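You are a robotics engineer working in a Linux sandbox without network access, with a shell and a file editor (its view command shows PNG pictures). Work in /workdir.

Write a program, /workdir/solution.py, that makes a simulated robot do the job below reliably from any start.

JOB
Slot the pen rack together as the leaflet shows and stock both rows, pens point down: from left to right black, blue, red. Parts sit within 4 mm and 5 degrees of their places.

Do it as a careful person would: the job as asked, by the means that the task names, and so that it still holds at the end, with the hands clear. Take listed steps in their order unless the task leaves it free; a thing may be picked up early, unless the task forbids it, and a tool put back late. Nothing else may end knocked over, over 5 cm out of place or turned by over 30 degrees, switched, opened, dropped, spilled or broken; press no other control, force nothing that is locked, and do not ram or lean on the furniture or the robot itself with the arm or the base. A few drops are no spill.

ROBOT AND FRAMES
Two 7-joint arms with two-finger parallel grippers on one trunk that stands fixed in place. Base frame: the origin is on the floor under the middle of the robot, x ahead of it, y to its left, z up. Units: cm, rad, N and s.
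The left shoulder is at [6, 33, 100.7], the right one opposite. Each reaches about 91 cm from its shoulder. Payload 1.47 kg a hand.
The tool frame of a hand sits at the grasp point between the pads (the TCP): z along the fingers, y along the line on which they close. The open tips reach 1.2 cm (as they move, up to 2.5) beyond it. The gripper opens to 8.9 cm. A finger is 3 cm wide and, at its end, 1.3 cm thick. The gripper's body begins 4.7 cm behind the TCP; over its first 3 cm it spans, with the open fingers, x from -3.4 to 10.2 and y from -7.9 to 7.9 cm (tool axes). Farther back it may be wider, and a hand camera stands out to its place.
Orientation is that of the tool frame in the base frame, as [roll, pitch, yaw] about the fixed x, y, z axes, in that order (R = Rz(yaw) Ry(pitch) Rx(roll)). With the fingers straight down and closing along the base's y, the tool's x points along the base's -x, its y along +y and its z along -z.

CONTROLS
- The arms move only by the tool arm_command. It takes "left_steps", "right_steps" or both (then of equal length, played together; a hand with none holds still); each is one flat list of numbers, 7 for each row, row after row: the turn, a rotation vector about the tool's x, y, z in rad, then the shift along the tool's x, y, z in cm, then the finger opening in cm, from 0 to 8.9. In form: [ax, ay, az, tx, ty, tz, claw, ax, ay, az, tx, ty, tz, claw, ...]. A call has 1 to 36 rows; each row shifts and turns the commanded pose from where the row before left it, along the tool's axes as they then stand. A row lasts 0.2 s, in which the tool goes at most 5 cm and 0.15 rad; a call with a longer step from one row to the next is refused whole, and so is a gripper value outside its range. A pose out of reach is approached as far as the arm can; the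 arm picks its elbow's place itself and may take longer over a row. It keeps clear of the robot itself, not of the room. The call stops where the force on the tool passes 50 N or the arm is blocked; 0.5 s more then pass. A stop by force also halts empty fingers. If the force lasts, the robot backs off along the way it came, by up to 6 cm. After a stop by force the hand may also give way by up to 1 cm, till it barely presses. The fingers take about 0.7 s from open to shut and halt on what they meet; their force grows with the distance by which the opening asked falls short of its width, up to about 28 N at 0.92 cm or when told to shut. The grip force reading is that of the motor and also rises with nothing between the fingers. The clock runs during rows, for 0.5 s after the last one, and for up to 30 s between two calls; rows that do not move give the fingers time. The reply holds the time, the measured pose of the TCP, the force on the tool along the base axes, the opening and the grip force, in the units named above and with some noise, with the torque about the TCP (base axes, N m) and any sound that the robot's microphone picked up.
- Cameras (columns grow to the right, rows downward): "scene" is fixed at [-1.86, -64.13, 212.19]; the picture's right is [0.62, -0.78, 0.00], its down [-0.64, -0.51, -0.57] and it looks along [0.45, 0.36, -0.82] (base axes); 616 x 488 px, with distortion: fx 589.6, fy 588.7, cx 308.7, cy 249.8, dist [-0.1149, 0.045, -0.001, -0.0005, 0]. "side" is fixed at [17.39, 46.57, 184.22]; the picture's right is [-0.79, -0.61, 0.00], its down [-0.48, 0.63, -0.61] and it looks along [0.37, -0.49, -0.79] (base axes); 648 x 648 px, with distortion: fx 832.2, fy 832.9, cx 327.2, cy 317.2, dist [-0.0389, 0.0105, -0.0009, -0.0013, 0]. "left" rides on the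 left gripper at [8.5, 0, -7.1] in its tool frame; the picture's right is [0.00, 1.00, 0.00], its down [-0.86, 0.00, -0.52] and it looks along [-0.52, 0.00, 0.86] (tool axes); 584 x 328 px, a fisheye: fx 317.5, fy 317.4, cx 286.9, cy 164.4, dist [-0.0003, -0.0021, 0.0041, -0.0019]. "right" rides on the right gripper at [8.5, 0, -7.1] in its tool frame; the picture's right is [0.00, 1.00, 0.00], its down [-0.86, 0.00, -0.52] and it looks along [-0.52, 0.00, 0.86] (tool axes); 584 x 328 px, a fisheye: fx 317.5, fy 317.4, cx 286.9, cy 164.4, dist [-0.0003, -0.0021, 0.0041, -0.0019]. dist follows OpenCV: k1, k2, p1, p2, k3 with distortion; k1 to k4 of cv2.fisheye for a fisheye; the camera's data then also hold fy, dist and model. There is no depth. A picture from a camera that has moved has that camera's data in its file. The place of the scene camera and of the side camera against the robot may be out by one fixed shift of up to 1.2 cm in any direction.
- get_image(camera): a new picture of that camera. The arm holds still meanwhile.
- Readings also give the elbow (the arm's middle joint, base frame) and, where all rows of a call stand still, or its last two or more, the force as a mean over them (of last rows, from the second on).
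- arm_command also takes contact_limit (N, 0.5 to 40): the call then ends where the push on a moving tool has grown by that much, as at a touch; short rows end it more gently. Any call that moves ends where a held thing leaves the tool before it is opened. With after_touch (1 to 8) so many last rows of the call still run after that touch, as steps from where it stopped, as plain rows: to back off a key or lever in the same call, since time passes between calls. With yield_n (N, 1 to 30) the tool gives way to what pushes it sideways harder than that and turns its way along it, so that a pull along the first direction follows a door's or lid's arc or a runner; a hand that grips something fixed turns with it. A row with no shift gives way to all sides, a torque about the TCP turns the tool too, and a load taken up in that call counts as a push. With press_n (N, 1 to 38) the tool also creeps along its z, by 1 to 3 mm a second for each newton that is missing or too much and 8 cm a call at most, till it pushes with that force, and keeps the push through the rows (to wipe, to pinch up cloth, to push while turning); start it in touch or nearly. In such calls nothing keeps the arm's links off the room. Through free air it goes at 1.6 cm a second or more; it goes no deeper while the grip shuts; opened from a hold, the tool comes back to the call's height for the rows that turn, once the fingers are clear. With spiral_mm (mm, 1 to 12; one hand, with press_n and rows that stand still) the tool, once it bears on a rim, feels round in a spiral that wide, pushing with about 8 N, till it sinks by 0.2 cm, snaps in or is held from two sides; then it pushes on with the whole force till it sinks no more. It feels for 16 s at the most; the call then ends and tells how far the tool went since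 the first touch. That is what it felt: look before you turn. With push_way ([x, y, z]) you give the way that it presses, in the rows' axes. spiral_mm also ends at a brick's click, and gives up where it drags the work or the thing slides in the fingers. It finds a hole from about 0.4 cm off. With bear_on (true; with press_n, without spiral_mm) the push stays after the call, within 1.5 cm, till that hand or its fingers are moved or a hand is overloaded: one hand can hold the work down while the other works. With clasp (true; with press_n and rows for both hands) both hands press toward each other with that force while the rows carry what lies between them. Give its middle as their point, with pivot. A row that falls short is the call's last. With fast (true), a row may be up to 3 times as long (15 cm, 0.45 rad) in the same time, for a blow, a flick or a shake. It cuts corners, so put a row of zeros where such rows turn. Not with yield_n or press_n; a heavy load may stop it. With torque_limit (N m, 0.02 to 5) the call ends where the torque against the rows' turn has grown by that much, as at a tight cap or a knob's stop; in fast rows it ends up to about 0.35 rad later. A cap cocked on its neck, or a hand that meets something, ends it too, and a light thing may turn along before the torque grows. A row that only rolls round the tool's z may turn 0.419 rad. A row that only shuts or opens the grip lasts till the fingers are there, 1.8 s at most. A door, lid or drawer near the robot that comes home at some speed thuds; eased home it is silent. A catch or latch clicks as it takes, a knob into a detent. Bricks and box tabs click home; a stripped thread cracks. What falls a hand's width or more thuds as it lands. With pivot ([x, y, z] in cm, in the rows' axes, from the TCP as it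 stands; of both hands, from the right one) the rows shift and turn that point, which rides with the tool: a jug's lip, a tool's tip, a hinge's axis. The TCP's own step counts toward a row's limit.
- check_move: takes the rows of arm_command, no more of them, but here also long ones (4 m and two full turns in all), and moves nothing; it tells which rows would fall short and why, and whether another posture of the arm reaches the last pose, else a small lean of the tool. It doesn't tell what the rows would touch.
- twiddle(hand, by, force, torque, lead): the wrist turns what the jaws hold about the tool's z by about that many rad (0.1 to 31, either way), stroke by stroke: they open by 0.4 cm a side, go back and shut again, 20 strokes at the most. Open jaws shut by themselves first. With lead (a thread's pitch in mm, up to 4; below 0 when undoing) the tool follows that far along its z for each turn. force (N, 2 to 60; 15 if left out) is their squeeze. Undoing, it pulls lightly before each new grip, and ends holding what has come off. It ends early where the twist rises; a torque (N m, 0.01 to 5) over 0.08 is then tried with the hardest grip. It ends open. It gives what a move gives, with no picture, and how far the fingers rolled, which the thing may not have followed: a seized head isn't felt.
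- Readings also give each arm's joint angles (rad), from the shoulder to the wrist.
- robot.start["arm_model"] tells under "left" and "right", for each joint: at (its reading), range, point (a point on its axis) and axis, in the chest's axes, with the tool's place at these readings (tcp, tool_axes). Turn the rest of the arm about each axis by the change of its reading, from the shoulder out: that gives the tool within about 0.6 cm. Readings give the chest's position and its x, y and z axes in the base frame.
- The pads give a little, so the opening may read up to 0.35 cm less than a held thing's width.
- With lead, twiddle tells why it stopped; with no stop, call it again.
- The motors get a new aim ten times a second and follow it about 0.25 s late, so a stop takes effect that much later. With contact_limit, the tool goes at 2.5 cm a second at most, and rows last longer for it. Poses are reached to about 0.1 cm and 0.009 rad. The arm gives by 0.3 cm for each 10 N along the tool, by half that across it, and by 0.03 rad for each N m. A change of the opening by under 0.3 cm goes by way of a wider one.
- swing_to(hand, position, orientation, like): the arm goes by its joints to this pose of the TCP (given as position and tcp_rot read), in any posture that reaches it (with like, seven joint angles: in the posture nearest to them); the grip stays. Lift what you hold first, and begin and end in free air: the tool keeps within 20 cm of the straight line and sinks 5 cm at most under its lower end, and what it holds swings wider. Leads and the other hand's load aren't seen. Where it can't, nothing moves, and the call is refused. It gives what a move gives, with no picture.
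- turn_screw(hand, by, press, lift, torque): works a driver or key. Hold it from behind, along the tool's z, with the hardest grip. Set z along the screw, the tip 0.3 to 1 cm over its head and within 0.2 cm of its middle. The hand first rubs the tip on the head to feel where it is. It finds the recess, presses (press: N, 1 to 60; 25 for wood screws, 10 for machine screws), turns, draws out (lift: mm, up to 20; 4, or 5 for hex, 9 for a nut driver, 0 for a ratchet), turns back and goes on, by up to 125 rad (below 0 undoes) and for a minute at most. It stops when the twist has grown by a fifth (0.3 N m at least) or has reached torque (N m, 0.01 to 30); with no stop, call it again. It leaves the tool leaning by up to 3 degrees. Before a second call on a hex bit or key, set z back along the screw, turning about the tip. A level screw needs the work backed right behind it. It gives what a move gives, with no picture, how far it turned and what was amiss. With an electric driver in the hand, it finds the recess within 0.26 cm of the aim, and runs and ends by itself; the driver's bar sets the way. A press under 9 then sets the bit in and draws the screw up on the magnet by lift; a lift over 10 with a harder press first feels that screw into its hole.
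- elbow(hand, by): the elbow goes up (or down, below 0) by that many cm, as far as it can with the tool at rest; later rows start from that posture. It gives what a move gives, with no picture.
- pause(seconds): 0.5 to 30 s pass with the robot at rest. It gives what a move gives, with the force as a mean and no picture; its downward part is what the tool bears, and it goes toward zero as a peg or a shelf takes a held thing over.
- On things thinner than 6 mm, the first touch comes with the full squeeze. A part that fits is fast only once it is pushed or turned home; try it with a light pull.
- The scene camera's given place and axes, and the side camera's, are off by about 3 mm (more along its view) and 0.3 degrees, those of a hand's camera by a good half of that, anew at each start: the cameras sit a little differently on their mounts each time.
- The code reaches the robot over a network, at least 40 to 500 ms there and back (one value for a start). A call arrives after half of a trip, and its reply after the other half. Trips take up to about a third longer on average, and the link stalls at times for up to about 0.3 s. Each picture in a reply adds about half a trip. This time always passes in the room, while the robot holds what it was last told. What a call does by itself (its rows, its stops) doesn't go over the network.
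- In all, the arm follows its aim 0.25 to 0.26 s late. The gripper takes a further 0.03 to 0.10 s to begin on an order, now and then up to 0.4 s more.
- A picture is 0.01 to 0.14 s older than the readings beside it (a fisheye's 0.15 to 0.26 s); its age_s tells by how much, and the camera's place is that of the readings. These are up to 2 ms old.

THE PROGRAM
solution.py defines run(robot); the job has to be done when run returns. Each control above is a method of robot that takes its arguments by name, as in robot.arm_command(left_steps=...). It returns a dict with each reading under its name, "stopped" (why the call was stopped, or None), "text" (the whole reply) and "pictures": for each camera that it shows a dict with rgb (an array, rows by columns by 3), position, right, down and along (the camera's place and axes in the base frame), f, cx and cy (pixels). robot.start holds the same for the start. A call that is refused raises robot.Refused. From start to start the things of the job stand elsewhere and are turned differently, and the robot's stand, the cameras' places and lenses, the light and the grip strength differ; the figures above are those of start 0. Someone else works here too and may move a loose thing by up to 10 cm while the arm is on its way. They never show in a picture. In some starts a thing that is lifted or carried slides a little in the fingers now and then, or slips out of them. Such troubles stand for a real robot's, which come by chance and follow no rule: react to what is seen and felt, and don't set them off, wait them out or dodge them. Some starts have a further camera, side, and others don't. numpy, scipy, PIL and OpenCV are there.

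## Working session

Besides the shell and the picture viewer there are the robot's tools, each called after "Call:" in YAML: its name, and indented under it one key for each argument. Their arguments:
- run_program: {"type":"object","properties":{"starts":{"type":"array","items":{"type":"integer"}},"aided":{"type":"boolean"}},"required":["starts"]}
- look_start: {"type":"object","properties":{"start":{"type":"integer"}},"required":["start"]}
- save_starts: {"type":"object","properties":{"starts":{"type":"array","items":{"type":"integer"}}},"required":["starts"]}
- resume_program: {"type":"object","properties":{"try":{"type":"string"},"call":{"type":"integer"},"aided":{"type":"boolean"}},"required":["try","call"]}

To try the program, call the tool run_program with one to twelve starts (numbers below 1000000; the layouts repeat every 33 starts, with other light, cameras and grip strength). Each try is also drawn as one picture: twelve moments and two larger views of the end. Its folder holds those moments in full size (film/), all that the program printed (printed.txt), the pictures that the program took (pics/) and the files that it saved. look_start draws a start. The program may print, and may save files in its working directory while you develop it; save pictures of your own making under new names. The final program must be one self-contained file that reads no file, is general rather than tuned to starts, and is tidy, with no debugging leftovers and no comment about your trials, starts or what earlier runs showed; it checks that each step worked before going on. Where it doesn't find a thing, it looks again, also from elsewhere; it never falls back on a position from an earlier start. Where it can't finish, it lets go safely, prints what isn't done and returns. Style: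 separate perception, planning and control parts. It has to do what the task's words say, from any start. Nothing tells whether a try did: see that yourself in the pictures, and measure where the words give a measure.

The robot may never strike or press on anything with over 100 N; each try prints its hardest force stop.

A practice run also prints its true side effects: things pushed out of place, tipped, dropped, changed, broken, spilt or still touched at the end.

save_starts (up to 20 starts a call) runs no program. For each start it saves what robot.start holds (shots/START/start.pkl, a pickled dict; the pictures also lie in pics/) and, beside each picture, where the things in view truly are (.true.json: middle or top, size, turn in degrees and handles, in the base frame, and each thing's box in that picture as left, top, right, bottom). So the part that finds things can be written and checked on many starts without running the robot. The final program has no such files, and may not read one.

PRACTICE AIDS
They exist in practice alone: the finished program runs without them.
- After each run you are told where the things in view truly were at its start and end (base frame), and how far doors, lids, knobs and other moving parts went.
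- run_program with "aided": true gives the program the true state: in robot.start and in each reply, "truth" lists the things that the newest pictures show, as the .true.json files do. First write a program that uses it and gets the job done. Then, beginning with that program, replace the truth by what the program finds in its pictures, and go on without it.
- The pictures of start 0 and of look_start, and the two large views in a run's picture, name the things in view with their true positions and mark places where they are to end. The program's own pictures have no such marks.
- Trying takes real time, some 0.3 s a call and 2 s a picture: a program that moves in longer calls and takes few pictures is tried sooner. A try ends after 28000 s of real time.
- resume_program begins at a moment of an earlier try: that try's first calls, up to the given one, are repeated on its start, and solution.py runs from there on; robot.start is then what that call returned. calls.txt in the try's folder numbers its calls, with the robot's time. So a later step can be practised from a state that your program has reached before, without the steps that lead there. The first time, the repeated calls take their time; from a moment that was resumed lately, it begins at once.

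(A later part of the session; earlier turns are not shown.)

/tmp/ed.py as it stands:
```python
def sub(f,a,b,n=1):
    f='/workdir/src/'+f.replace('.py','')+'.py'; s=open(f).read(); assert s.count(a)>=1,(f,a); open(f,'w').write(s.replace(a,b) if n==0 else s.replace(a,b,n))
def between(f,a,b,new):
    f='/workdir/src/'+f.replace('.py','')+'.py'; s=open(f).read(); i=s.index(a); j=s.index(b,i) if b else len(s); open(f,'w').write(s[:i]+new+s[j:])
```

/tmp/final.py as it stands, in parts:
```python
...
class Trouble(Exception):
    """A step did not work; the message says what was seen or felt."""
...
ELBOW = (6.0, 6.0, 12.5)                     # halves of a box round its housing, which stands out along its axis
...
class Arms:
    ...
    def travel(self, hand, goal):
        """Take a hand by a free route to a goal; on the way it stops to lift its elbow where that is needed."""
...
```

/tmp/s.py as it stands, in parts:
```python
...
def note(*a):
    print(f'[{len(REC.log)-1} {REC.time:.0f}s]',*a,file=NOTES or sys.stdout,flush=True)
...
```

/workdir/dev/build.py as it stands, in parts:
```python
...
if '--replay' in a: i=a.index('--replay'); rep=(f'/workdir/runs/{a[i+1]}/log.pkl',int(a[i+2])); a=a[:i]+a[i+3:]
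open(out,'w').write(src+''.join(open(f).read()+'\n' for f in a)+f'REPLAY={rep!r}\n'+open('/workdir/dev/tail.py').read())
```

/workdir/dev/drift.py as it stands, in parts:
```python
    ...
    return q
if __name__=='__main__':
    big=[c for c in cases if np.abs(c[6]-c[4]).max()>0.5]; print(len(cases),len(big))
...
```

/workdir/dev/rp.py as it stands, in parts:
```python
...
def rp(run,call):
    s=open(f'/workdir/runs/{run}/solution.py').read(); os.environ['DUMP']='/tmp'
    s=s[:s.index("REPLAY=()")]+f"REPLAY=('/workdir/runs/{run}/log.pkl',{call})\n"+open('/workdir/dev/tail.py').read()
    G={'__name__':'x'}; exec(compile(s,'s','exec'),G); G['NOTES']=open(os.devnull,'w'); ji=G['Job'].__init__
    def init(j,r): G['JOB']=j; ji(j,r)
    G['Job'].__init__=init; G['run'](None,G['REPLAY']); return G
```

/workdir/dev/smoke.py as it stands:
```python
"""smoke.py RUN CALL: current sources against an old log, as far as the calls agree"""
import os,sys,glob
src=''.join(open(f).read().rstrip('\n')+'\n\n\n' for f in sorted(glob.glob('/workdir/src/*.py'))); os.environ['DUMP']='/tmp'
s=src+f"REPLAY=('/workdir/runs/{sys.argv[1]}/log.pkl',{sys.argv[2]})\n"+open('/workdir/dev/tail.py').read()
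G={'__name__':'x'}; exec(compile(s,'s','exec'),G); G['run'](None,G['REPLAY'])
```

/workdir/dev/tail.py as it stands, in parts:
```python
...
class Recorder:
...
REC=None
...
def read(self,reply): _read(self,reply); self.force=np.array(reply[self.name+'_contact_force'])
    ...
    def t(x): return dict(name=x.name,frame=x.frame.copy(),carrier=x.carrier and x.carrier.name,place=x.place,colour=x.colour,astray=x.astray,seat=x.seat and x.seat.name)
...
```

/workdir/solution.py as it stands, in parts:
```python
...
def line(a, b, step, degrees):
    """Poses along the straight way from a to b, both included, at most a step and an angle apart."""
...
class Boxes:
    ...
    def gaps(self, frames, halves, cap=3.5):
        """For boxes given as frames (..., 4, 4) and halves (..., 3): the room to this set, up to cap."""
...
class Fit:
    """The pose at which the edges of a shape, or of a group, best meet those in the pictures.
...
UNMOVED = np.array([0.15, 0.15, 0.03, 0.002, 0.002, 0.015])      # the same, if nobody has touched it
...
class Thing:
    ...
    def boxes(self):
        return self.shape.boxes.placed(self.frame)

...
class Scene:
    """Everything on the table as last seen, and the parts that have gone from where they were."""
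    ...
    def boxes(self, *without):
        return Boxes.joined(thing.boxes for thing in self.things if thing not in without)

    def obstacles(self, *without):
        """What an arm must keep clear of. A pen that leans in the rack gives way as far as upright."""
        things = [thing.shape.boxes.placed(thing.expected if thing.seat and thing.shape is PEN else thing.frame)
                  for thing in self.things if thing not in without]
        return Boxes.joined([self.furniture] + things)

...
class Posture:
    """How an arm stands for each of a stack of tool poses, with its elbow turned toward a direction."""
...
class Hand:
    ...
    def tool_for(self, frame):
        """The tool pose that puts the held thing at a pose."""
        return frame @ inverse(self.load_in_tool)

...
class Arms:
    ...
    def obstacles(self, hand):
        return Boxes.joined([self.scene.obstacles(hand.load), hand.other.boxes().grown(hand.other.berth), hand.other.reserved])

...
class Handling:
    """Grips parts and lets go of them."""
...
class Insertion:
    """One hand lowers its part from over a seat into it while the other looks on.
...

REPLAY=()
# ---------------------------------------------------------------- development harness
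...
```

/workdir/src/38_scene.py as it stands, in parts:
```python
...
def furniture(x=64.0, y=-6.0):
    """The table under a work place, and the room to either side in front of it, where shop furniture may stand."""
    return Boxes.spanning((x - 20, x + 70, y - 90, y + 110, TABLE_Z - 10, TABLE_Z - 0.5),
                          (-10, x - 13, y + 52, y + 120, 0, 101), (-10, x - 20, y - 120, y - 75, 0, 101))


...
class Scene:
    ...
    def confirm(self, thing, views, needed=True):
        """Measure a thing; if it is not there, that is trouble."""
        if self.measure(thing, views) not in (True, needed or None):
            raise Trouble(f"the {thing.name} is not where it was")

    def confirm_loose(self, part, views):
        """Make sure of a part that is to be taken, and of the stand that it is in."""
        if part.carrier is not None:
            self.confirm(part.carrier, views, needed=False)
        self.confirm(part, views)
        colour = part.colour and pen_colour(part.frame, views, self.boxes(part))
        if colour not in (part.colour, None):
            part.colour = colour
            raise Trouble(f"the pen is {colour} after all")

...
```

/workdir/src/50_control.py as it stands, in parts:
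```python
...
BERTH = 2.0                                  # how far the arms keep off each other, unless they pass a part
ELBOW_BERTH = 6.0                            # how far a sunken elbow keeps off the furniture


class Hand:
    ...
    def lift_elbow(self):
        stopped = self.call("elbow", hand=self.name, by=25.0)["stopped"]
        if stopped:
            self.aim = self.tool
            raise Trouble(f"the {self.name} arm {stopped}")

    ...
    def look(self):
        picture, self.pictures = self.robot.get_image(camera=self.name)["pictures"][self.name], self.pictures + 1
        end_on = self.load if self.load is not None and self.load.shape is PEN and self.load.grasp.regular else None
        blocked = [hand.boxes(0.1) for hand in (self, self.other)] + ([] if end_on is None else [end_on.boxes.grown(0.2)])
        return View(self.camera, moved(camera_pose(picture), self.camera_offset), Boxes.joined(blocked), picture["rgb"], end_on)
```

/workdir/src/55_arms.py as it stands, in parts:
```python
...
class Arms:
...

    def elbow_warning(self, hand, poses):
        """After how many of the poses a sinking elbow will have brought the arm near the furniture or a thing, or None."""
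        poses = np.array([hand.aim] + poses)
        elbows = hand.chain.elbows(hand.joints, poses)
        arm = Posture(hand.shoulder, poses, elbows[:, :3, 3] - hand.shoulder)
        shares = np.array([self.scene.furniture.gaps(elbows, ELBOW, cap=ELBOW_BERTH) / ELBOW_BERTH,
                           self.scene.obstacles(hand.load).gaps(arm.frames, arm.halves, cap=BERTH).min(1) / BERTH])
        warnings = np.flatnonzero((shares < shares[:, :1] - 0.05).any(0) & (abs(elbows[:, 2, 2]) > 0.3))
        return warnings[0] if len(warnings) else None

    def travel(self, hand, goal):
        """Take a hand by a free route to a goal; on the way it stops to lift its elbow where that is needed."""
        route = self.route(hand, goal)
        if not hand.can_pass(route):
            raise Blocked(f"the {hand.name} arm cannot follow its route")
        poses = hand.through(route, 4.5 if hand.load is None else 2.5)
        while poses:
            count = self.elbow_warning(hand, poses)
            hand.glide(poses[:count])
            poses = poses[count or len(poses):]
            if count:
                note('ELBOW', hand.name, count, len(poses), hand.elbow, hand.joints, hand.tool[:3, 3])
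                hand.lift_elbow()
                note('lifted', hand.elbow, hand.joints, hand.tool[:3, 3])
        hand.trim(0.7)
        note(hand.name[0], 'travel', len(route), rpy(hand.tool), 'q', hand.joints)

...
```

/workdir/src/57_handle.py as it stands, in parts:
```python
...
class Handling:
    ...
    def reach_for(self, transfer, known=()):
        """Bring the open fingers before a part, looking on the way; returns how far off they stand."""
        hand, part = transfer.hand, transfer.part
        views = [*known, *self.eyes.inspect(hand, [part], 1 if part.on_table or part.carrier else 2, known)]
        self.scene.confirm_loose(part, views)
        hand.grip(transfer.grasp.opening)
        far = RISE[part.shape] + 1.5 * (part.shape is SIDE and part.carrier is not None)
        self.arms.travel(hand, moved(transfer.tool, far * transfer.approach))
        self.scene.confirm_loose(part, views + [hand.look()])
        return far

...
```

```bash
cd /workdir; cat src/30_vision.py | sed -n 60,260p; sed -n 1,30p src/35_find.py
```

```text
class View:
    """A camera at one place, the robot's parts that block its sight, the picture if one was taken, and a part that it cannot measure."""

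    def __init__(self, camera, given, blocked, rgb=None, blind_to=None):
        self.camera, self.given, self.blocked, self.blind_to = camera, given, blocked, blind_to
        self.image = None if rgb is None else camera.develop(rgb)

    @property
    def pose(self):
        return self.given @ self.camera.error

    def project(self, points):
        frame = self.pose
        return self.camera.project((points - frame[:3, 3]) @ frame[:3, :3])

    def sees(self, points, others):
        """Which points lie in the picture with nothing before them."""
        pixels = self.project(points)
        result = ((pixels >= 4) & (pixels <= self.camera.size - 5)).all(-1)
        result[result] = ~Boxes.joined([others, self.blocked]).hides(points[result], self.pose[:3, 3])
        return result

    def colours(self, pixels):
        """Colours at pixel positions given in an array of shape (n, m, 2)."""
        return cv2.remap(self.image, pixels.astype(np.float32), None, cv2.INTER_LINEAR, borderMode=cv2.BORDER_REPLICATE)


def label(colours):
    """How much each colour looks like the green table, a white part or wood, from 0 to 1."""
    red, green, blue = np.moveaxis(np.log(colours + 4), -1, 0)
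    greenish = np.clip((green - (red + blue) / 2 - 0.05) / 0.08, 0, 1)
    warm, cold = np.clip((red - blue - 0.25) / 0.2, 0, 1), np.clip((blue - red - 0.3) / 0.2, 0, 1)
    bright = np.clip((colours[..., 1] - 45) / 30, 0, 1)
    brown = np.clip((red - green - 0.04) / 0.08, 0, 1) * (red - blue > 0.12)
    wood = np.maximum(warm, brown) * (red - green < 0.75) * np.clip((colours[..., 0] - 25) / 20, 0, 1)
    return np.stack([greenish * (1 - warm) * (1 - cold), (1 - greenish) * (1 - warm) * (1 - cold) * bright, wood], -1)


def tinted(colours, name):
    """Which colours pass for white or for one of the pens' colours."""
    if name == "white":
        return label(colours)[..., LABELS["white"]]
    red, green, blue = np.moveaxis(colours + 8, -1, 0)
    reddish, bluish = red > 1.75 * green, blue > 1.3 * np.maximum(red, green)
    return {"red": reddish, "blue": bluish & ~reddish, "black": (colours.max(-1) < 57) & ~reddish & ~bluish}[name]


class Outline:
    """The edge samples of a thing that one view can measure, and where the picture really has them.

    Samples that only just peep out from behind something else are left out.
    """

    def __init__(self, view, shape, frame, others, stride=1):
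        self.view, self.colour, others = view, shape.colour, others.grown(0.12)
        eye = apply(inverse(frame), view.pose[:3, 3])
        points, along, inward, contour, across = (values[::stride] for values in shape.edges(eye))
        hiding = Boxes.joined([others, shape.boxes.placed(frame)]) if isinstance(shape, Shape) else others
        seen = view.sees(apply(frame, points), hiding)
        points, along, inward, contour, across = (values[seen] for values in (points, along, inward, contour, across))
        pixels, ahead, within, beside = view.project(apply(frame, points + np.stack([0 * along, 0.1 * along, 0.1 * inward, across])))
        tangent = unit(ahead - pixels)
        normal = tangent[:, ::-1] * [1, -1]
        normal *= np.where(dot(within - pixels, normal) > 0, -1, 1)      # out of the thing
        width = abs(dot(beside - pixels, normal))[:, 0]
        blurred = (width > 0.6) & (width < 4)           # two edges too close to tell apart
        keep = (contour | ~blurred) & (np.linalg.norm(ahead - pixels, axis=1) > 0.25)
        self.points, self.pixels, self.tangent, self.normal = points[keep], pixels[keep], tangent[keep], normal[keep]
        zoom = view.camera.focal[0] / np.linalg.norm(eye - points, axis=1)
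        self.weight = (np.where(blurred, 0.15, np.where(contour, 1.0, 0.6)) / (PIXEL_NOISE ** 2 + (SHAPE_NOISE * zoom) ** 2))[keep]
        self.leeway = np.maximum(np.where(blurred, 1.6, 0.9), 2.5 * SHAPE_NOISE * zoom)[keep]
        self.contour, self.found = contour[keep], np.ones(len(self.points), bool)

    def plausible(self, profile):
        """Along each sample's line of colours: where an edge would have the thing on its inner side."""
        if self.colour == "wood":
            redness = np.log((profile[..., 0] + 4) / (profile[..., 1] + 4))
            inner, outer = redness[:, :-10], redness[:, 10:]
            return np.where(self.contour[:, None], (inner - outer > 0.08) & (inner > -0.08), np.minimum(inner, outer) > 0.05)
        table, white, wood = np.moveaxis(label(profile), -1, 0)
        own, foreign = (white, table + wood + (profile.max(2) < 30)) if self.colour == "white" else (1 - table, 0 * table)
        return ((own[:, 10:] - own[:, :-10]) * self.contour[:, None] < 0.4) & (foreign[:, :-10] < 0.9)

    def search(self, reach):
        """Move each sample to the best edge of its direction within reach pixels."""
        if not len(self.points):
            return self
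        steps = np.arange(-reach - 1.5, reach + 1.51, 0.25)
        line = self.pixels[:, None] + steps[:, None] * self.normal[:, None]
        before, middle, after = (self.view.colours(line + k * self.tangent[:, None]) for k in (-1, 0, 1))
        profile = (before + middle + after) / 3
        strength = np.linalg.norm(profile[:, 6:-2] - profile[:, 2:-6], axis=2)
        crosswise = np.linalg.norm(after - before, axis=2)[:, 5:-5] / 2
        inner, steps = strength[:, 1:-1], steps[4:-4]
        peak = (inner >= strength[:, 2:]) & (inner > strength[:, :-2]) & (inner > np.maximum(FAINTEST, 1.8 * crosswise))
        merit = np.where(peak & self.plausible(profile), np.sqrt(inner) * np.exp(-1.1 * (steps[1:-1] / reach) ** 2), 0)
        rough = steps[merit.argmax(1) + 1]
        mass = np.exp(-0.5 * (steps - rough[:, None]) ** 2) * strength ** 2
        fine = (mass * steps).sum(1) / np.maximum(mass.sum(1), 1e-9)
        self.pixels = self.pixels + (rough + np.clip(1.5 * (fine - rough), -0.4, 0.4))[:, None] * self.normal
        self.found = merit.max(1) > 0
        return self

    def linearise(self, frame):
        """World points, their misses in pixels across the edge, and how these change as the points shift."""
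        world = apply(frame, self.points)
        pixels = self.view.project(world + np.vstack([np.zeros(3), 0.01 * np.eye(3)])[:, None])
        return world, dot(pixels[0] - self.pixels, self.normal)[:, 0], dot(pixels[1:] - pixels[0], self.normal)[..., 0].T / 0.01


class Group:
    """Shapes that move as one, each with its pose in the axes of the group, and boxes that ride along and only hide them."""

    def __init__(self, members, riders):
        self.members, self.riders = members, riders


def outlines_of(view, shape, frame, others):
    """The outline of a shape, or the outlines of a group's members in the axes of the group."""
    if not isinstance(shape, Group):
        return [Outline(view, shape, frame, others)]
    filled, outlines = [member.boxes.placed(frame @ offset) for member, offset in shape.members] + [shape.riders.placed(frame)], []
    for index, (member, offset) in enumerate(shape.members):
        outlines.append(Outline(view, member, frame @ offset, Boxes.joined([others] + filled[:index] + filled[index + 1:])))
        outlines[-1].points = apply(offset, outlines[-1].points)
    return outlines


def twist_slopes(world, slopes, axes):
    """Slopes against a small motion of the points in the given axes."""
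    local = slopes @ axes[:3, :3]
    return np.hstack([local, np.cross(apply(inverse(axes), world), local)])


def add_misses(information, pull, outline, misses, rows, scale):
    """Add an outline to the normal equations; samples that miss by more than the scale count less."""
    weights = outline.weight * outline.found / (1 + (misses / scale) ** 2)
    return information + rows.T @ (rows * weights[:, None]), pull + rows.T @ (weights * misses)


class Fit:
    """The pose at which the edges of a shape, or of a group, best meet those in the pictures.

    The pose may leave the guess by about the spread: shifts in cm and turns in rad, in the given axes.
    """

    def __init__(self, shape, guess, views, spread, others=Boxes(), axes=None, reaches=(6, 3, 2), start=None):
        axes, state = guess if axes is None else axes, np.zeros(6) if start is None else start
        self.frame = axes @ as_frame(state) @ inverse(axes) @ guess
        for reach in reaches:
            self.outlines = [outline.search(reach) for view in views for outline in outlines_of(view, shape, self.frame, others)]
            for scale in (reach / 2, reach / 4, max(0.4, reach / 6)):
                equations, self.misses = (np.diag(spread ** -2.0), state / spread ** 2), []
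                for outline in self.outlines:
                    world, misses, slopes = outline.linearise(self.frame)
                    equations = add_misses(*equations, outline, misses, twist_slopes(world, slopes, axes @ as_frame(state)), scale)
                    self.misses.append(misses)
                state = state - np.linalg.solve(*equations)
                self.frame = squared(axes @ as_frame(state) @ inverse(axes) @ guess)
        met = [outline.found & (abs(misses) < outline.leeway) for outline, misses in zip(self.outlines, self.misses)]
        self.hits, self.count = sum(map(np.sum, met)), sum(map(len, met))
        self.support, self.evidence = self.hits / (self.count + 5.0), self.hits - 0.45 * self.count


def fit_mounts(shapes, guesses, views, spread, others):
    """Correct how the cameras sit on their mounts, along with the poses of some shapes that others may hide; returns these poses."""
    cameras, frames = list({view.camera: 0 for view in views}), guesses
    prior = np.concatenate([spread] * len(shapes) + [MOUNT_SPREAD] * len(cameras)) ** -2.0
    state = np.array([np.zeros(6)] * len(shapes) + [as_twist(camera.error) for camera in cameras])
    for reach in (6, 3, 2):
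        outlines = [[Outline(view, *entry).search(reach) for view in views] for entry in zip(shapes, frames, others)]
        for scale in (reach / 2, reach / 4, max(0.4, reach / 6)):
            equations = np.diag(prior), prior * state.ravel()
            for index, frame in enumerate(frames):
                for outline in outlines[index]:
                    world, misses, slopes = outline.linearise(frame)
                    rows = np.zeros((len(world), *state.shape))
                    rows[:, index] = twist_slopes(world, slopes, frame)
                    rows[:, len(shapes) + cameras.index(outline.view.camera)] = -twist_slopes(world, slopes, outline.view.pose)
                    equations = add_misses(*equations, outline, misses, rows.reshape(-1, state.size), scale)
            state = state - np.linalg.solve(*equations).reshape(state.shape)
            frames = [guess @ as_frame(twist) for guess, twist in zip(guesses, state)]
            for camera, twist in zip(cameras, state[len(shapes):]):
                camera.error = as_frame(twist)
    return frames


def best_of(fits):
    return max(fits, key=lambda fit: fit.evidence, default=None)


def search_fit(shape, guess, views, spread, others, axes=None, enough=0.8, first=None):
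    """A fit from the guess or from a first offset to it; where that is poor, the best of those from around the guess."""
    best = Fit(shape, guess, views, spread, others, axes, start=first)
    loose = spread * (spread > [0.22, 0.22, 0.22, 0.025, 0.025, 0.025])
    for start in (sign * step for step in np.diag(loose) if step.any() for sign in (1, -1)):
        if best.support < enough:
            best = best_of([best, Fit(shape, guess, views, spread, others, axes, reaches=(9, 5, 3, 2), start=start)])
    return best
# ======================================================================
# Perception: finding the things on the table
# ======================================================================

TABLE_Z = 74.0
WORK_AREA = ((42.0, 108.0), (-56.0, 64.0))
CELL = 0.5
SEEN = 0.45                                  # share of a thing's edges that must show for it to count as there
HARDLY_SEEN = 0.3                            # below this, even a part that is known to have gone home counts as absent
CLEARLY_SEEN = 0.7                           # the same for a lying plate, which half matches itself one hole further on

# How far a guess of a pose may be out: shifts in cm and turns in rad.
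STANDING = np.array([1.0, 1.0, 0.03, 0.002, 0.002, 0.12])        # a thing on the table
UNMOVED = np.array([0.15, 0.15, 0.03, 0.002, 0.002, 0.015])      # the same, if nobody has touched it
IN_HAND = {SIDE: np.array([0.4, 0.04, 0.4, 0.006, 0.1, 0.006]), HEADER: np.array([0.4, 0.04, 0.4, 0.006, 0.1, 0.006]),
           PLATE: np.array([0.2, 0.04, 0.2, 0.012, 0.1, 0.012]), PEN: np.array([0.12, 0.1, 0.4, 0.01, 0.025, 0.01])}   # pinch's axes
LOOSELY_HELD = np.array([0.5, 0.15, 0.5, 0.05, 0.2, 0.04])       # the same in a makeshift grasp
STORED = {SIDE: np.array([0.15, 0.15, 0.05, 0.05, 0.004, 0.015]), HEADER: np.array([0.15, 0.2, 0.05, 0.004, 0.05, 0.015]),
          PEN: np.array([0.2, 0.2, 0.1, 0.04, 0.04, 1e-4])}
SEATED = {SIDE: np.array([0.06, 0.07, 0.05, 0.05, 0.004, 0.008]), HEADER: np.array([0.1, 0.35, 0.06, 0.006, 0.03, 0.01]),
          PLATE: np.array([0.12, 0.35, 0.06, 0.006, 0.015, 0.012]), PEN: np.array([0.2, 0.2, 0.1, 0.09, 0.09, 1e-4])}
TIPPED = 0.062                                                   # how far the side panels can lean in their grooves
LINKED = np.array([1, 1, 1, 0.2, 1, 1])                          # the share of that left to a side panel under a plate
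LEANING = {SIDE: np.eye(6)[3], HEADER: np.eye(6)[4]}             # the turn by which a panel leans in its slot
UNSEATED = np.array([0, 0, 0.25, 0.01, 0.01, 0])                 # more, where a part may not have gone home


def plan_grid(height):
    xs, ys = (np.arange(low, high, CELL) for low, high in WORK_AREA)
    return np.stack(np.meshgrid(xs, ys, [height], indexing="ij"), -1)[:, :, 0]
```

```bash
cd /workdir; for r in runs/035_start*; do echo $r $(grep -E " cpu " $r/notes.txt) $(grep -c TROUBLE $r/notes.txt); done; grep -h TROUBLE runs/03[35]_start*/notes.txt | sed 's/^\[[^]]*\] //' | sort | uniq -c | sort -rn
```

```text
runs/035_start122 [532 1043s] cpu 192 rss 236 0
runs/035_start123 [546 976s] cpu 197 rss 328 0
runs/035_start124 [563 1203s] cpu 257 rss 456 1
runs/035_start125 [524 945s] cpu 195 rss 236 0
runs/035_start126 [513 1080s] cpu 191 rss 232 0
runs/035_start127 [522 952s] cpu 194 rss 237 0
runs/035_start136 [577 1043s] cpu 214 rss 328 0
runs/035_start140 [564 1021s] cpu 200 rss 246 0
runs/035_start143 [572 1146s] cpu 207 rss 329 1
runs/035_start148 [619 1361s] cpu 254 rss 469 1
runs/035_start153 [552 995s] cpu 243 rss 324 0
runs/035_start154 [614 1158s] cpu 273 rss 487 1
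      7 TROUBLE there is no free way for the arm
      2 TROUBLE the hole plate is not where it was
      1 TROUBLE the left arm stopped in row 20 (left hand): the arm was blocked (forearm on something outside); the commanded pose is now the measured one
      1 TROUBLE the left arm stopped in row 14 (left hand): the arm was blocked; the commanded pose is now the measured one
      1 TROUBLE the hole plate has left the right hand
      1 TROUBLE the fingers met something on the way to the hole plate
```

```bash
cd /workdir; cat > dev/probe1.py <<'EOF'
"""probe1.py RUN: replay, logging the newest view's support at each pick and the real posture's room on each approach"""
import os,sys
run=sys.argv[1]
s=open(f'/workdir/runs/{run}/solution.py').read(); os.environ['DUMP']='/tmp'
s=s[:s.index("REPLAY=()")]+f"REPLAY=('/workdir/runs/{run}/log.pkl',100000)\n"+open('/workdir/dev/tail.py').read()
G={'__name__':'x'}; exec(compile(s,'s','exec'),G); G['NOTES']=open(os.devnull,'w')
G['OUT']=open(f'/tmp/probe_{run}.txt','w')
exec('''
def say(*a): print(len(REC.log)-1,*a,file=OUT,flush=True)
def real_room(scene,hand,goal,*without):
    poses=np.array(list(line(hand.aim,goal,1.0,5.0)))
    elbows=hand.chain.elbows(hand.joints,poses)
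    arm=Posture(hand.shoulder,poses,elbows[:,:3,3]-hand.shoulder); ideal=Posture(hand.shoulder,poses)
    ob=scene.obstacles(*without)
    return ob.gaps(arm.frames,arm.halves,cap=4.0).min(0), ob.gaps(ideal.frames,ideal.halves,cap=4.0).min(0)
_cl=Scene.confirm_loose
def confirm_loose(S,part,views):
    try: _cl(S,part,views); ok=True
    except Trouble: ok=False; raise
    finally:
        v=[x for x in views[-1:] if x.blind_to is not part]
        f=Fit(part.shape,part.frame,v,UNMOVED/2,S.boxes(part),reaches=(2,))
        g=Fit(part.shape,part.frame,[x for x in views if x.blind_to is not part],UNMOVED/2,S.boxes(part),reaches=(2,))
        say('NEW',part.name.replace(' ','_'),'held' if part.grasp else 'free',len(views),ok,f.hits,f.count,round(f.support,2),'all',g.hits,g.count,round(g.support,2))
Scene.confirm_loose=confirm_loose
_co=Handling.close_on
def close_on(H,t,far):
    r,i=real_room(H.scene,t.hand,t.tool,t.part); say('VET pick',t.part.name.replace(' ','_'),round(r.min(),2),round(i.min(),2),r,t.hand.joints[2])
    return _co(H,t,far)
Handling.close_on=close_on
_ca=Insertion.carry_out
def carry_out(I):
    r,i=real_room(I.scene,I.hand,I.hand.tool_for(I.home),I.part); say('VET fill',I.seat.name.replace(' ','_'),round(r.min(),2),round(i.min(),2),r,I.hand.joints[2])
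    return _ca(I)
Insertion.carry_out=carry_out
''',G)
G['run'](None,G['REPLAY'])
EOF
export OMP_NUM_THREADS=1 OPENBLAS_NUM_THREADS=1
(ls -d runs/035_start143 runs/035_start154 runs/035_start124 runs/035_start148 runs/035_start122 runs/035_start136| xargs -n1 basename | xargs -P2 -n1 python3 dev/probe1.py) > /tmp/probe.log 2>&1 &
sleep 560; cat /tmp/probe.log; wc -l /tmp/probe_*.txt
```

```text
The rack is put together and stocked.
Trouble: the hole plate is not where it was.
The rack is put together and stocked.
The rack is put together and stocked.
Trouble: the fingers met something on the way to the hole plate.
The rack is put together and stocked.
   44 /tmp/probe_035_start122.txt
   49 /tmp/probe_035_start124.txt
   50 /tmp/probe_035_start136.txt
   47 /tmp/probe_035_start143.txt
   37 /tmp/probe_035_start148.txt
   19 /tmp/probe_035_start154.txt
  246 total
```

```bash
cd /workdir; sleep 100; grep -h VET /tmp/probe_*.txt | sort -k5 -n | head -20; echo; grep -H NEW /tmp/probe_*.txt | sed 's/.*start//' | awk '$8>20' | sort -k9 -n | head -40; echo; grep -h NEW /tmp/probe_*.txt | awk '$3=="hole_plate"' | sort -k9 -n | head -20
```

```text
64 VET pick hole_plate 0.31 1.51 [0.31 1.52 0.82 4.  ] 0.318
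292 VET pick hole_plate 0.59 1.47 [3.6  0.59 1.49 4.  ] -0.564
218 VET pick hole_plate 1.16 1.75 [4.   1.16 4.   4.  ] -0.524
276 VET pick hole_plate 1.3 1.37 [3.8  1.3  1.94 4.  ] 0.061
181 VET pick hole_plate 1.32 1.71 [4.   1.32 4.   4.  ] -0.101
224 VET pick hole_plate 1.69 1.31 [1.69 1.8  1.71 4.  ] 0.209
174 VET pick hole_plate 1.87 1.9 [4.   1.87 4.   4.  ] 0.113
201 VET pick hole_plate 2.07 2.02 [3.14 2.07 2.93 4.  ] 0.047
181 VET pick hole_plate 2.25 1.99 [4.   2.25 2.44 4.  ] 0.274
217 VET pick hole_plate 2.76 2.83 [4.   2.76 4.   4.  ] 0.185
203 VET pick hole_plate 3.03 2.75 [4.   3.34 3.03 4.  ] -0.155
239 VET pick hole_plate 3.42 3.51 [3.95 4.   3.42 4.  ] -0.106
269 VET pick header 3.42 3.97 [4.   4.   3.42 4.  ] 0.12
340 VET pick pen 3.68 4.0 [4.   3.68 4.   4.  ] -0.258
244 VET pick hole_plate 3.88 4.0 [3.88 4.   4.   4.  ] -0.874
114 VET pick side_panel 4.0 4.0 [4. 4. 4. 4.] 0.463
117 VET pick side_panel 4.0 4.0 [4. 4. 4. 4.] 0.143
121 VET fill right_side_panel 4.0 4.0 [4. 4. 4. 4.] 0.731
124 VET fill right_side_panel 4.0 4.0 [4. 4. 4. 4.] 0.487
130 VET pick side_panel 4.0 4.0 [4. 4. 4. 4.] -0.162

154.txt:201 NEW hole_plate free 2 False 0 106 0.0 all 197 303 0.64
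124.txt:172 NEW hole_plate free 2 False 3 98 0.03 all 170 265 0.63
136.txt:417 NEW pen free 2 True 19 46 0.37 all 67 122 0.53
124.txt:330 NEW pen free 1 True 42 80 0.49 all 42 80 0.49
136.txt:525 NEW pen free 1 True 45 80 0.53 all 45 80 0.53
154.txt:415 NEW pen free 1 True 42 74 0.53 all 42 74 0.53
124.txt:516 NEW pen free 2 True 46 80 0.54 all 120 160 0.73
124.txt:370 NEW pen free 2 True 23 36 0.56 all 99 114 0.83
136.txt:455 NEW pen free 2 True 45 76 0.56 all 98 156 0.61
154.txt:276 NEW hole_plate free 2 True 63 107 0.56 all 250 297 0.83
136.txt:201 NEW hole_plate free 2 True 69 117 0.57 all 291 313 0.92
124.txt:444 NEW pen free 2 True 51 78 0.61 all 118 156 0.73
136.txt:413 NEW pen free 1 True 51 78 0.61 all 51 78 0.61
148.txt:569 NEW pen free 2 True 51 78 0.61 all 118 156 0.73
154.txt:529 NEW pen free 2 True 51 78 0.61 all 120 156 0.75
136.txt:451 NEW pen free 1 True 54 80 0.64 all 54 80 0.64
143.txt:338 NEW pen free 2 True 53 78 0.64 all 114 156 0.71
136.txt:155 NEW side_panel free 1 True 99 145 0.66 all 99 145 0.66
143.txt:484 NEW pen free 1 True 56 80 0.66 all 56 80 0.66
154.txt:452 NEW pen free 1 True 55 78 0.66 all 55 78 0.66
124.txt:403 NEW pen free 1 True 58 80 0.68 all 58 80 0.68
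122.txt:373 NEW pen free 1 True 59 80 0.69 all 59 80 0.69
148.txt:378 NEW pen free 1 True 57 78 0.69 all 57 78 0.69
148.txt:489 NEW pen free 1 True 58 78 0.7 all 58 78 0.7
154.txt:319 NEW header free 2 True 63 85 0.7 all 183 222 0.81
154.txt:488 NEW pen free 1 True 58 78 0.7 all 58 78 0.7
122.txt:126 NEW side_panel free 1 True 93 125 0.72 all 93 125 0.72
143.txt:371 NEW pen free 1 True 60 78 0.72 all 60 78 0.72
143.txt:375 NEW pen free 2 True 60 78 0.72 all 118 156 0.73
148.txt:416 NEW pen free 1 True 60 78 0.72 all 60 78 0.72
154.txt:113 NEW side_panel free 1 True 105 140 0.72 all 105 140 0.72
154.txt:155 NEW side_panel free 1 True 106 142 0.72 all 106 142 0.72
124.txt:476 NEW pen free 1 True 62 80 0.73 all 62 80 0.73
143.txt:269 NEW header free 2 True 82 107 0.73 all 195 223 0.86
143.txt:334 NEW pen free 1 True 61 78 0.73 all 61 78 0.73
143.txt:415 NEW pen free 2 True 46 58 0.73 all 109 134 0.78
122.txt:336 NEW pen free 1 True 63 80 0.74 all 63 80 0.74
154.txt:563 NEW pen free 1 True 63 80 0.74 all 63 80 0.74
122.txt:449 NEW pen free 2 True 64 80 0.75 all 135 160 0.82
154.txt:492 NEW pen free 2 True 64 80 0.75 all 119 158 0.73

201 NEW hole_plate free 2 False 0 106 0.0 all 197 303 0.64
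172 NEW hole_plate free 2 False 3 98 0.03 all 170 265 0.63
276 NEW hole_plate free 2 True 63 107 0.56 all 250 297 0.83
201 NEW hole_plate free 2 True 69 117 0.57 all 291 313 0.92
181 NEW hole_plate free 2 True 98 121 0.78 all 286 310 0.91
217 NEW hole_plate free 2 True 105 127 0.8 all 301 323 0.92
232 NEW hole_plate free 3 True 93 108 0.82 all 380 466 0.81
90 NEW hole_plate free 2 True 112 132 0.82 all 304 336 0.89
292 NEW hole_plate free 2 True 95 109 0.83 all 263 303 0.85
94 NEW hole_plate free 2 True 94 108 0.83 all 294 301 0.96
239 NEW hole_plate held 4 True 114 128 0.86 all 520 623 0.83
174 NEW hole_plate free 2 True 100 108 0.88 all 287 299 0.94
181 NEW hole_plate free 2 True 103 109 0.9 all 292 303 0.95
218 NEW hole_plate free 2 True 105 110 0.91 all 301 304 0.97
203 NEW hole_plate free 2 True 94 94 0.95 all 250 251 0.98
234 NEW hole_plate held 3 True 174 178 0.95 all 435 491 0.88
244 NEW hole_plate free 2 True 98 98 0.95 all 270 300 0.89
64 NEW hole_plate free 2 True 96 96 0.95 all 289 290 0.98
65 NEW hole_plate free 2 True 99 99 0.95 all 292 293 0.98
246 NEW hole_plate free 2 True 132 132 0.96 all 305 307 0.98
```

```bash
cd /workdir; cp -r src keep/src_035; python3 - <<'EOF'
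exec(open('/tmp/ed.py').read())
between('55_arms','    def elbow_warning(self, hand, poses):','    def travel(self, hand, goal):','''    def forecast(self, hand, poses):
        """The elbow's frames, and the room that the arm will really have among the things, from the present pose through others."""
        poses = np.array([hand.aim] + poses)
        elbows = hand.chain.elbows(hand.joints, poses)
        arm = Posture(hand.shoulder, poses, elbows[:, :3, 3] - hand.shoulder)
        return elbows, self.scene.obstacles(hand.load).gaps(arm.frames, arm.halves, cap=BERTH).min(1)

    def elbow_warning(self, hand, poses):
        """After how many of the poses a sinking elbow will have brought the arm near the furniture or a thing, or None."""
        elbows, room = self.forecast(hand, poses)
        shares = np.array([self.scene.furniture.gaps(elbows, ELBOW, cap=ELBOW_BERTH) / ELBOW_BERTH, room / BERTH])
        warnings = np.flatnonzero((shares < shares[:, :1] - 0.05).any(0) & (abs(elbows[:, 2, 2]) > 0.3))
        return warnings[0] if len(warnings) else None

    def make_room(self, hand, goal):
        """Lift the elbow if a short way to a goal calls for that; returns whether the arm will then keep off the things."""
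        if self.elbow_warning(hand, [goal]):
            note('ROOM before', self.forecast(hand, [goal])[1], hand.joints)
            hand.lift_elbow()
        note('room', self.forecast(hand, [goal])[1], hand.joints)
        return self.forecast(hand, [goal])[1].min() > GRAZE

''')
sub('50_control','''ELBOW_BERTH = 6.0                            # how far a sunken elbow keeps off the furniture
''','''ELBOW_BERTH = 6.0                            # how far a sunken elbow keeps off the furniture
GRAZE = 0.7                                  # with less room than this, a wrist or a forearm may touch
''')
sub('57_handle','''        self.scene.confirm_loose(part, views + [hand.look()])
''','''        if not self.arms.make_room(hand, transfer.tool) and len(hand.failures) < 2:
            raise Trouble(f"the {hand.name} arm has too little room to take the {part.name} this way")
        self.scene.confirm_loose(part, views + [hand.look()])
''')
sub('38_scene','''        """Make sure of a part that is to be taken, and of the stand that it is in."""
        if part.carrier is not None:
            self.confirm(part.carrier, views, needed=False)
        self.confirm(part, views)
''','''        """Make sure of a part that is to be taken, and of the stand that it is in; the latest view must bear the others out."""
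        if part.carrier is not None:
            self.confirm(part.carrier, views, needed=False)
        self.confirm(part, views)
        latest = Fit(part.shape, part.frame, views[-1:], UNMOVED / 2, self.boxes(part), reaches=(2,))
        note('latest', part.name, latest.hits, latest.count, round(latest.support, 2))
        if part.grasp is None and latest.count > 30 and latest.support < NOT_SEEN:
            raise Trouble(f"the {part.name} has just been moved")
''')
sub('35_find','''CLEARLY_SEEN = 0.7                           # the same for a lying plate, which half matches itself one hole further on
''','''CLEARLY_SEEN = 0.7                           # the same for a lying plate, which half matches itself one hole further on
''')
between('35_find','SEEN = 0.45 ','\n# How far a guess','''SEEN = 0.45                                  # share of a thing's edges that must show for it to count as there
CLEARLY_SEEN = 0.7                           # the same for a lying plate, which half matches itself one hole further on
HARDLY_SEEN = 0.3                            # below this, even a part that is known to have gone home counts as absent
NOT_SEEN = 0.2                               # below this, one view is enough to tell that a part has gone
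''')
EOF
sed -n 1,14p src/35_find.py; OMP_NUM_THREADS=1 python3 dev/smoke.py 035_start143 70 | tail -22 | cut -c1-200
```

```text
# ======================================================================
# Perception: finding the things on the table
# ======================================================================

TABLE_Z = 74.0
WORK_AREA = ((42.0, 108.0), (-56.0, 64.0))
CELL = 0.5
SEEN = 0.45                                  # share of a thing's edges that must show for it to count as there
CLEARLY_SEEN = 0.7                           # the same for a lying plate, which half matches itself one hole further on
HARDLY_SEEN = 0.3                            # below this, even a part that is known to have gone home counts as absent
NOT_SEEN = 0.2                               # below this, one view is enough to tell that a part has gone

# How far a guess of a pose may be out: shifts in cm and turns in rad.
STANDING = np.array([1.0, 1.0, 0.03, 0.002, 0.002, 0.12])        # a thing on the table
[55 135s] pen black [ 66.25 -26.11  74.54   0.17   0.14  11.18] 187 220 0.83
[55 135s] pen blue [ 67.11 -30.23  74.51  -0.12   0.01  11.18] 206 243 0.83
[55 135s] pen blue [ 70.11 -21.04  74.56  -0.01  -0.02  11.18] 300 353 0.84
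[55 135s] pen red [ 71.01 -25.16  74.53  -0.02  -0.11  11.18] 209 255 0.8
[55 135s] pen black [ 71.81 -29.27  74.49   0.19   0.05  11.18] 220 269 0.8
[55 135s] measure pen block [ 68.62 -25.62  73.97   0.     0.    11.31] d [ 0.04 -0.19 -0.01 -0.02 -0.02  0.13] 1668 2131 0.78
[55 135s] later [ 87.09 -12.79  75.44  -0.01   0.02  30.52] 0.18
[55 135s] pick hole plate right 0.2 [ -0.38   6.32   2.6  180.   -37.5    0.  ] 3.9700000000000006 True None
[57 146s] trim [ 0.02  0.02 -0.04] [-0.01  0.2   0.14]
[57 146s] r travel 2 [ 79.96 -15.    91.44 153.32 -22.52  45.21] q [-0.1   0.81  0.56  1.31 -0.98  0.71  0.15]
[58 146s] measure hole plate [ 87.15 -12.82  75.42   0.05  -0.01  30.43] d [ 0.04 -0.05 -0.02  0.06 -0.03 -0.09] 194 194 0.97
[58 146s] latest hole plate 194 194 0.97
[61 151s] ELBOW right 6 1 [ 35.19 -32.1  106.3 ] [-0.09  1.24  0.68  1.03 -0.79  0.43  0.08] [83.73 -7.56 80.73]
[62 152s] r elbow {} [83.72 -7.54 80.64] F [ 0.  -0.2  0.2] gap 4.21 right hand out of reach, approached as far as the arm can: row 1
[62 152s] lifted [ 34.44 -28.53 108.54] [ 0.11  1.13  0.32  1.08 -0.18  0.33 -0.23] [83.72 -7.54 80.64]
[63 154s] trim [0.1  0.03 0.11] [ 0.09 -0.3  -0.08]
[63 154s] r travel 2 [ 83.73  -7.54  80.64 179.97 -37.82  30.37] q [ 0.11  1.13  0.32  1.08 -0.18  0.33 -0.23]
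[63 154s] room [0.47 0.29] [ 0.11  1.13  0.32  1.08 -0.18  0.33 -0.23]
[63 154s] TROUBLE the right arm has too little room to take the hole plate this way
Trouble: the right arm has too little room to take the hole plate this way.
ENDOFLOG replay differs at 64: get_image ['camera'] vs arm_command ['right_steps', 'contact_limit']
[63 154s] cpu 40 rss 366
```

```bash
cd /workdir; OMP_NUM_THREADS=1 python3 dev/smoke.py 035_start122 300 | tail -4 | cut -c1-200; python3 dev/build.py
```

```text
[299 546s] measure pen [ 62.71 -24.25  74.67   0.16   0.05 -27.29] d [-0.03 -0.04  0.04 -0.12  0.1  -0.  ] 69 73 0.88
[299 546s] latest pen 69 73 0.88
ENDOFLOG end
[300 548s] cpu 89 rss 271
```

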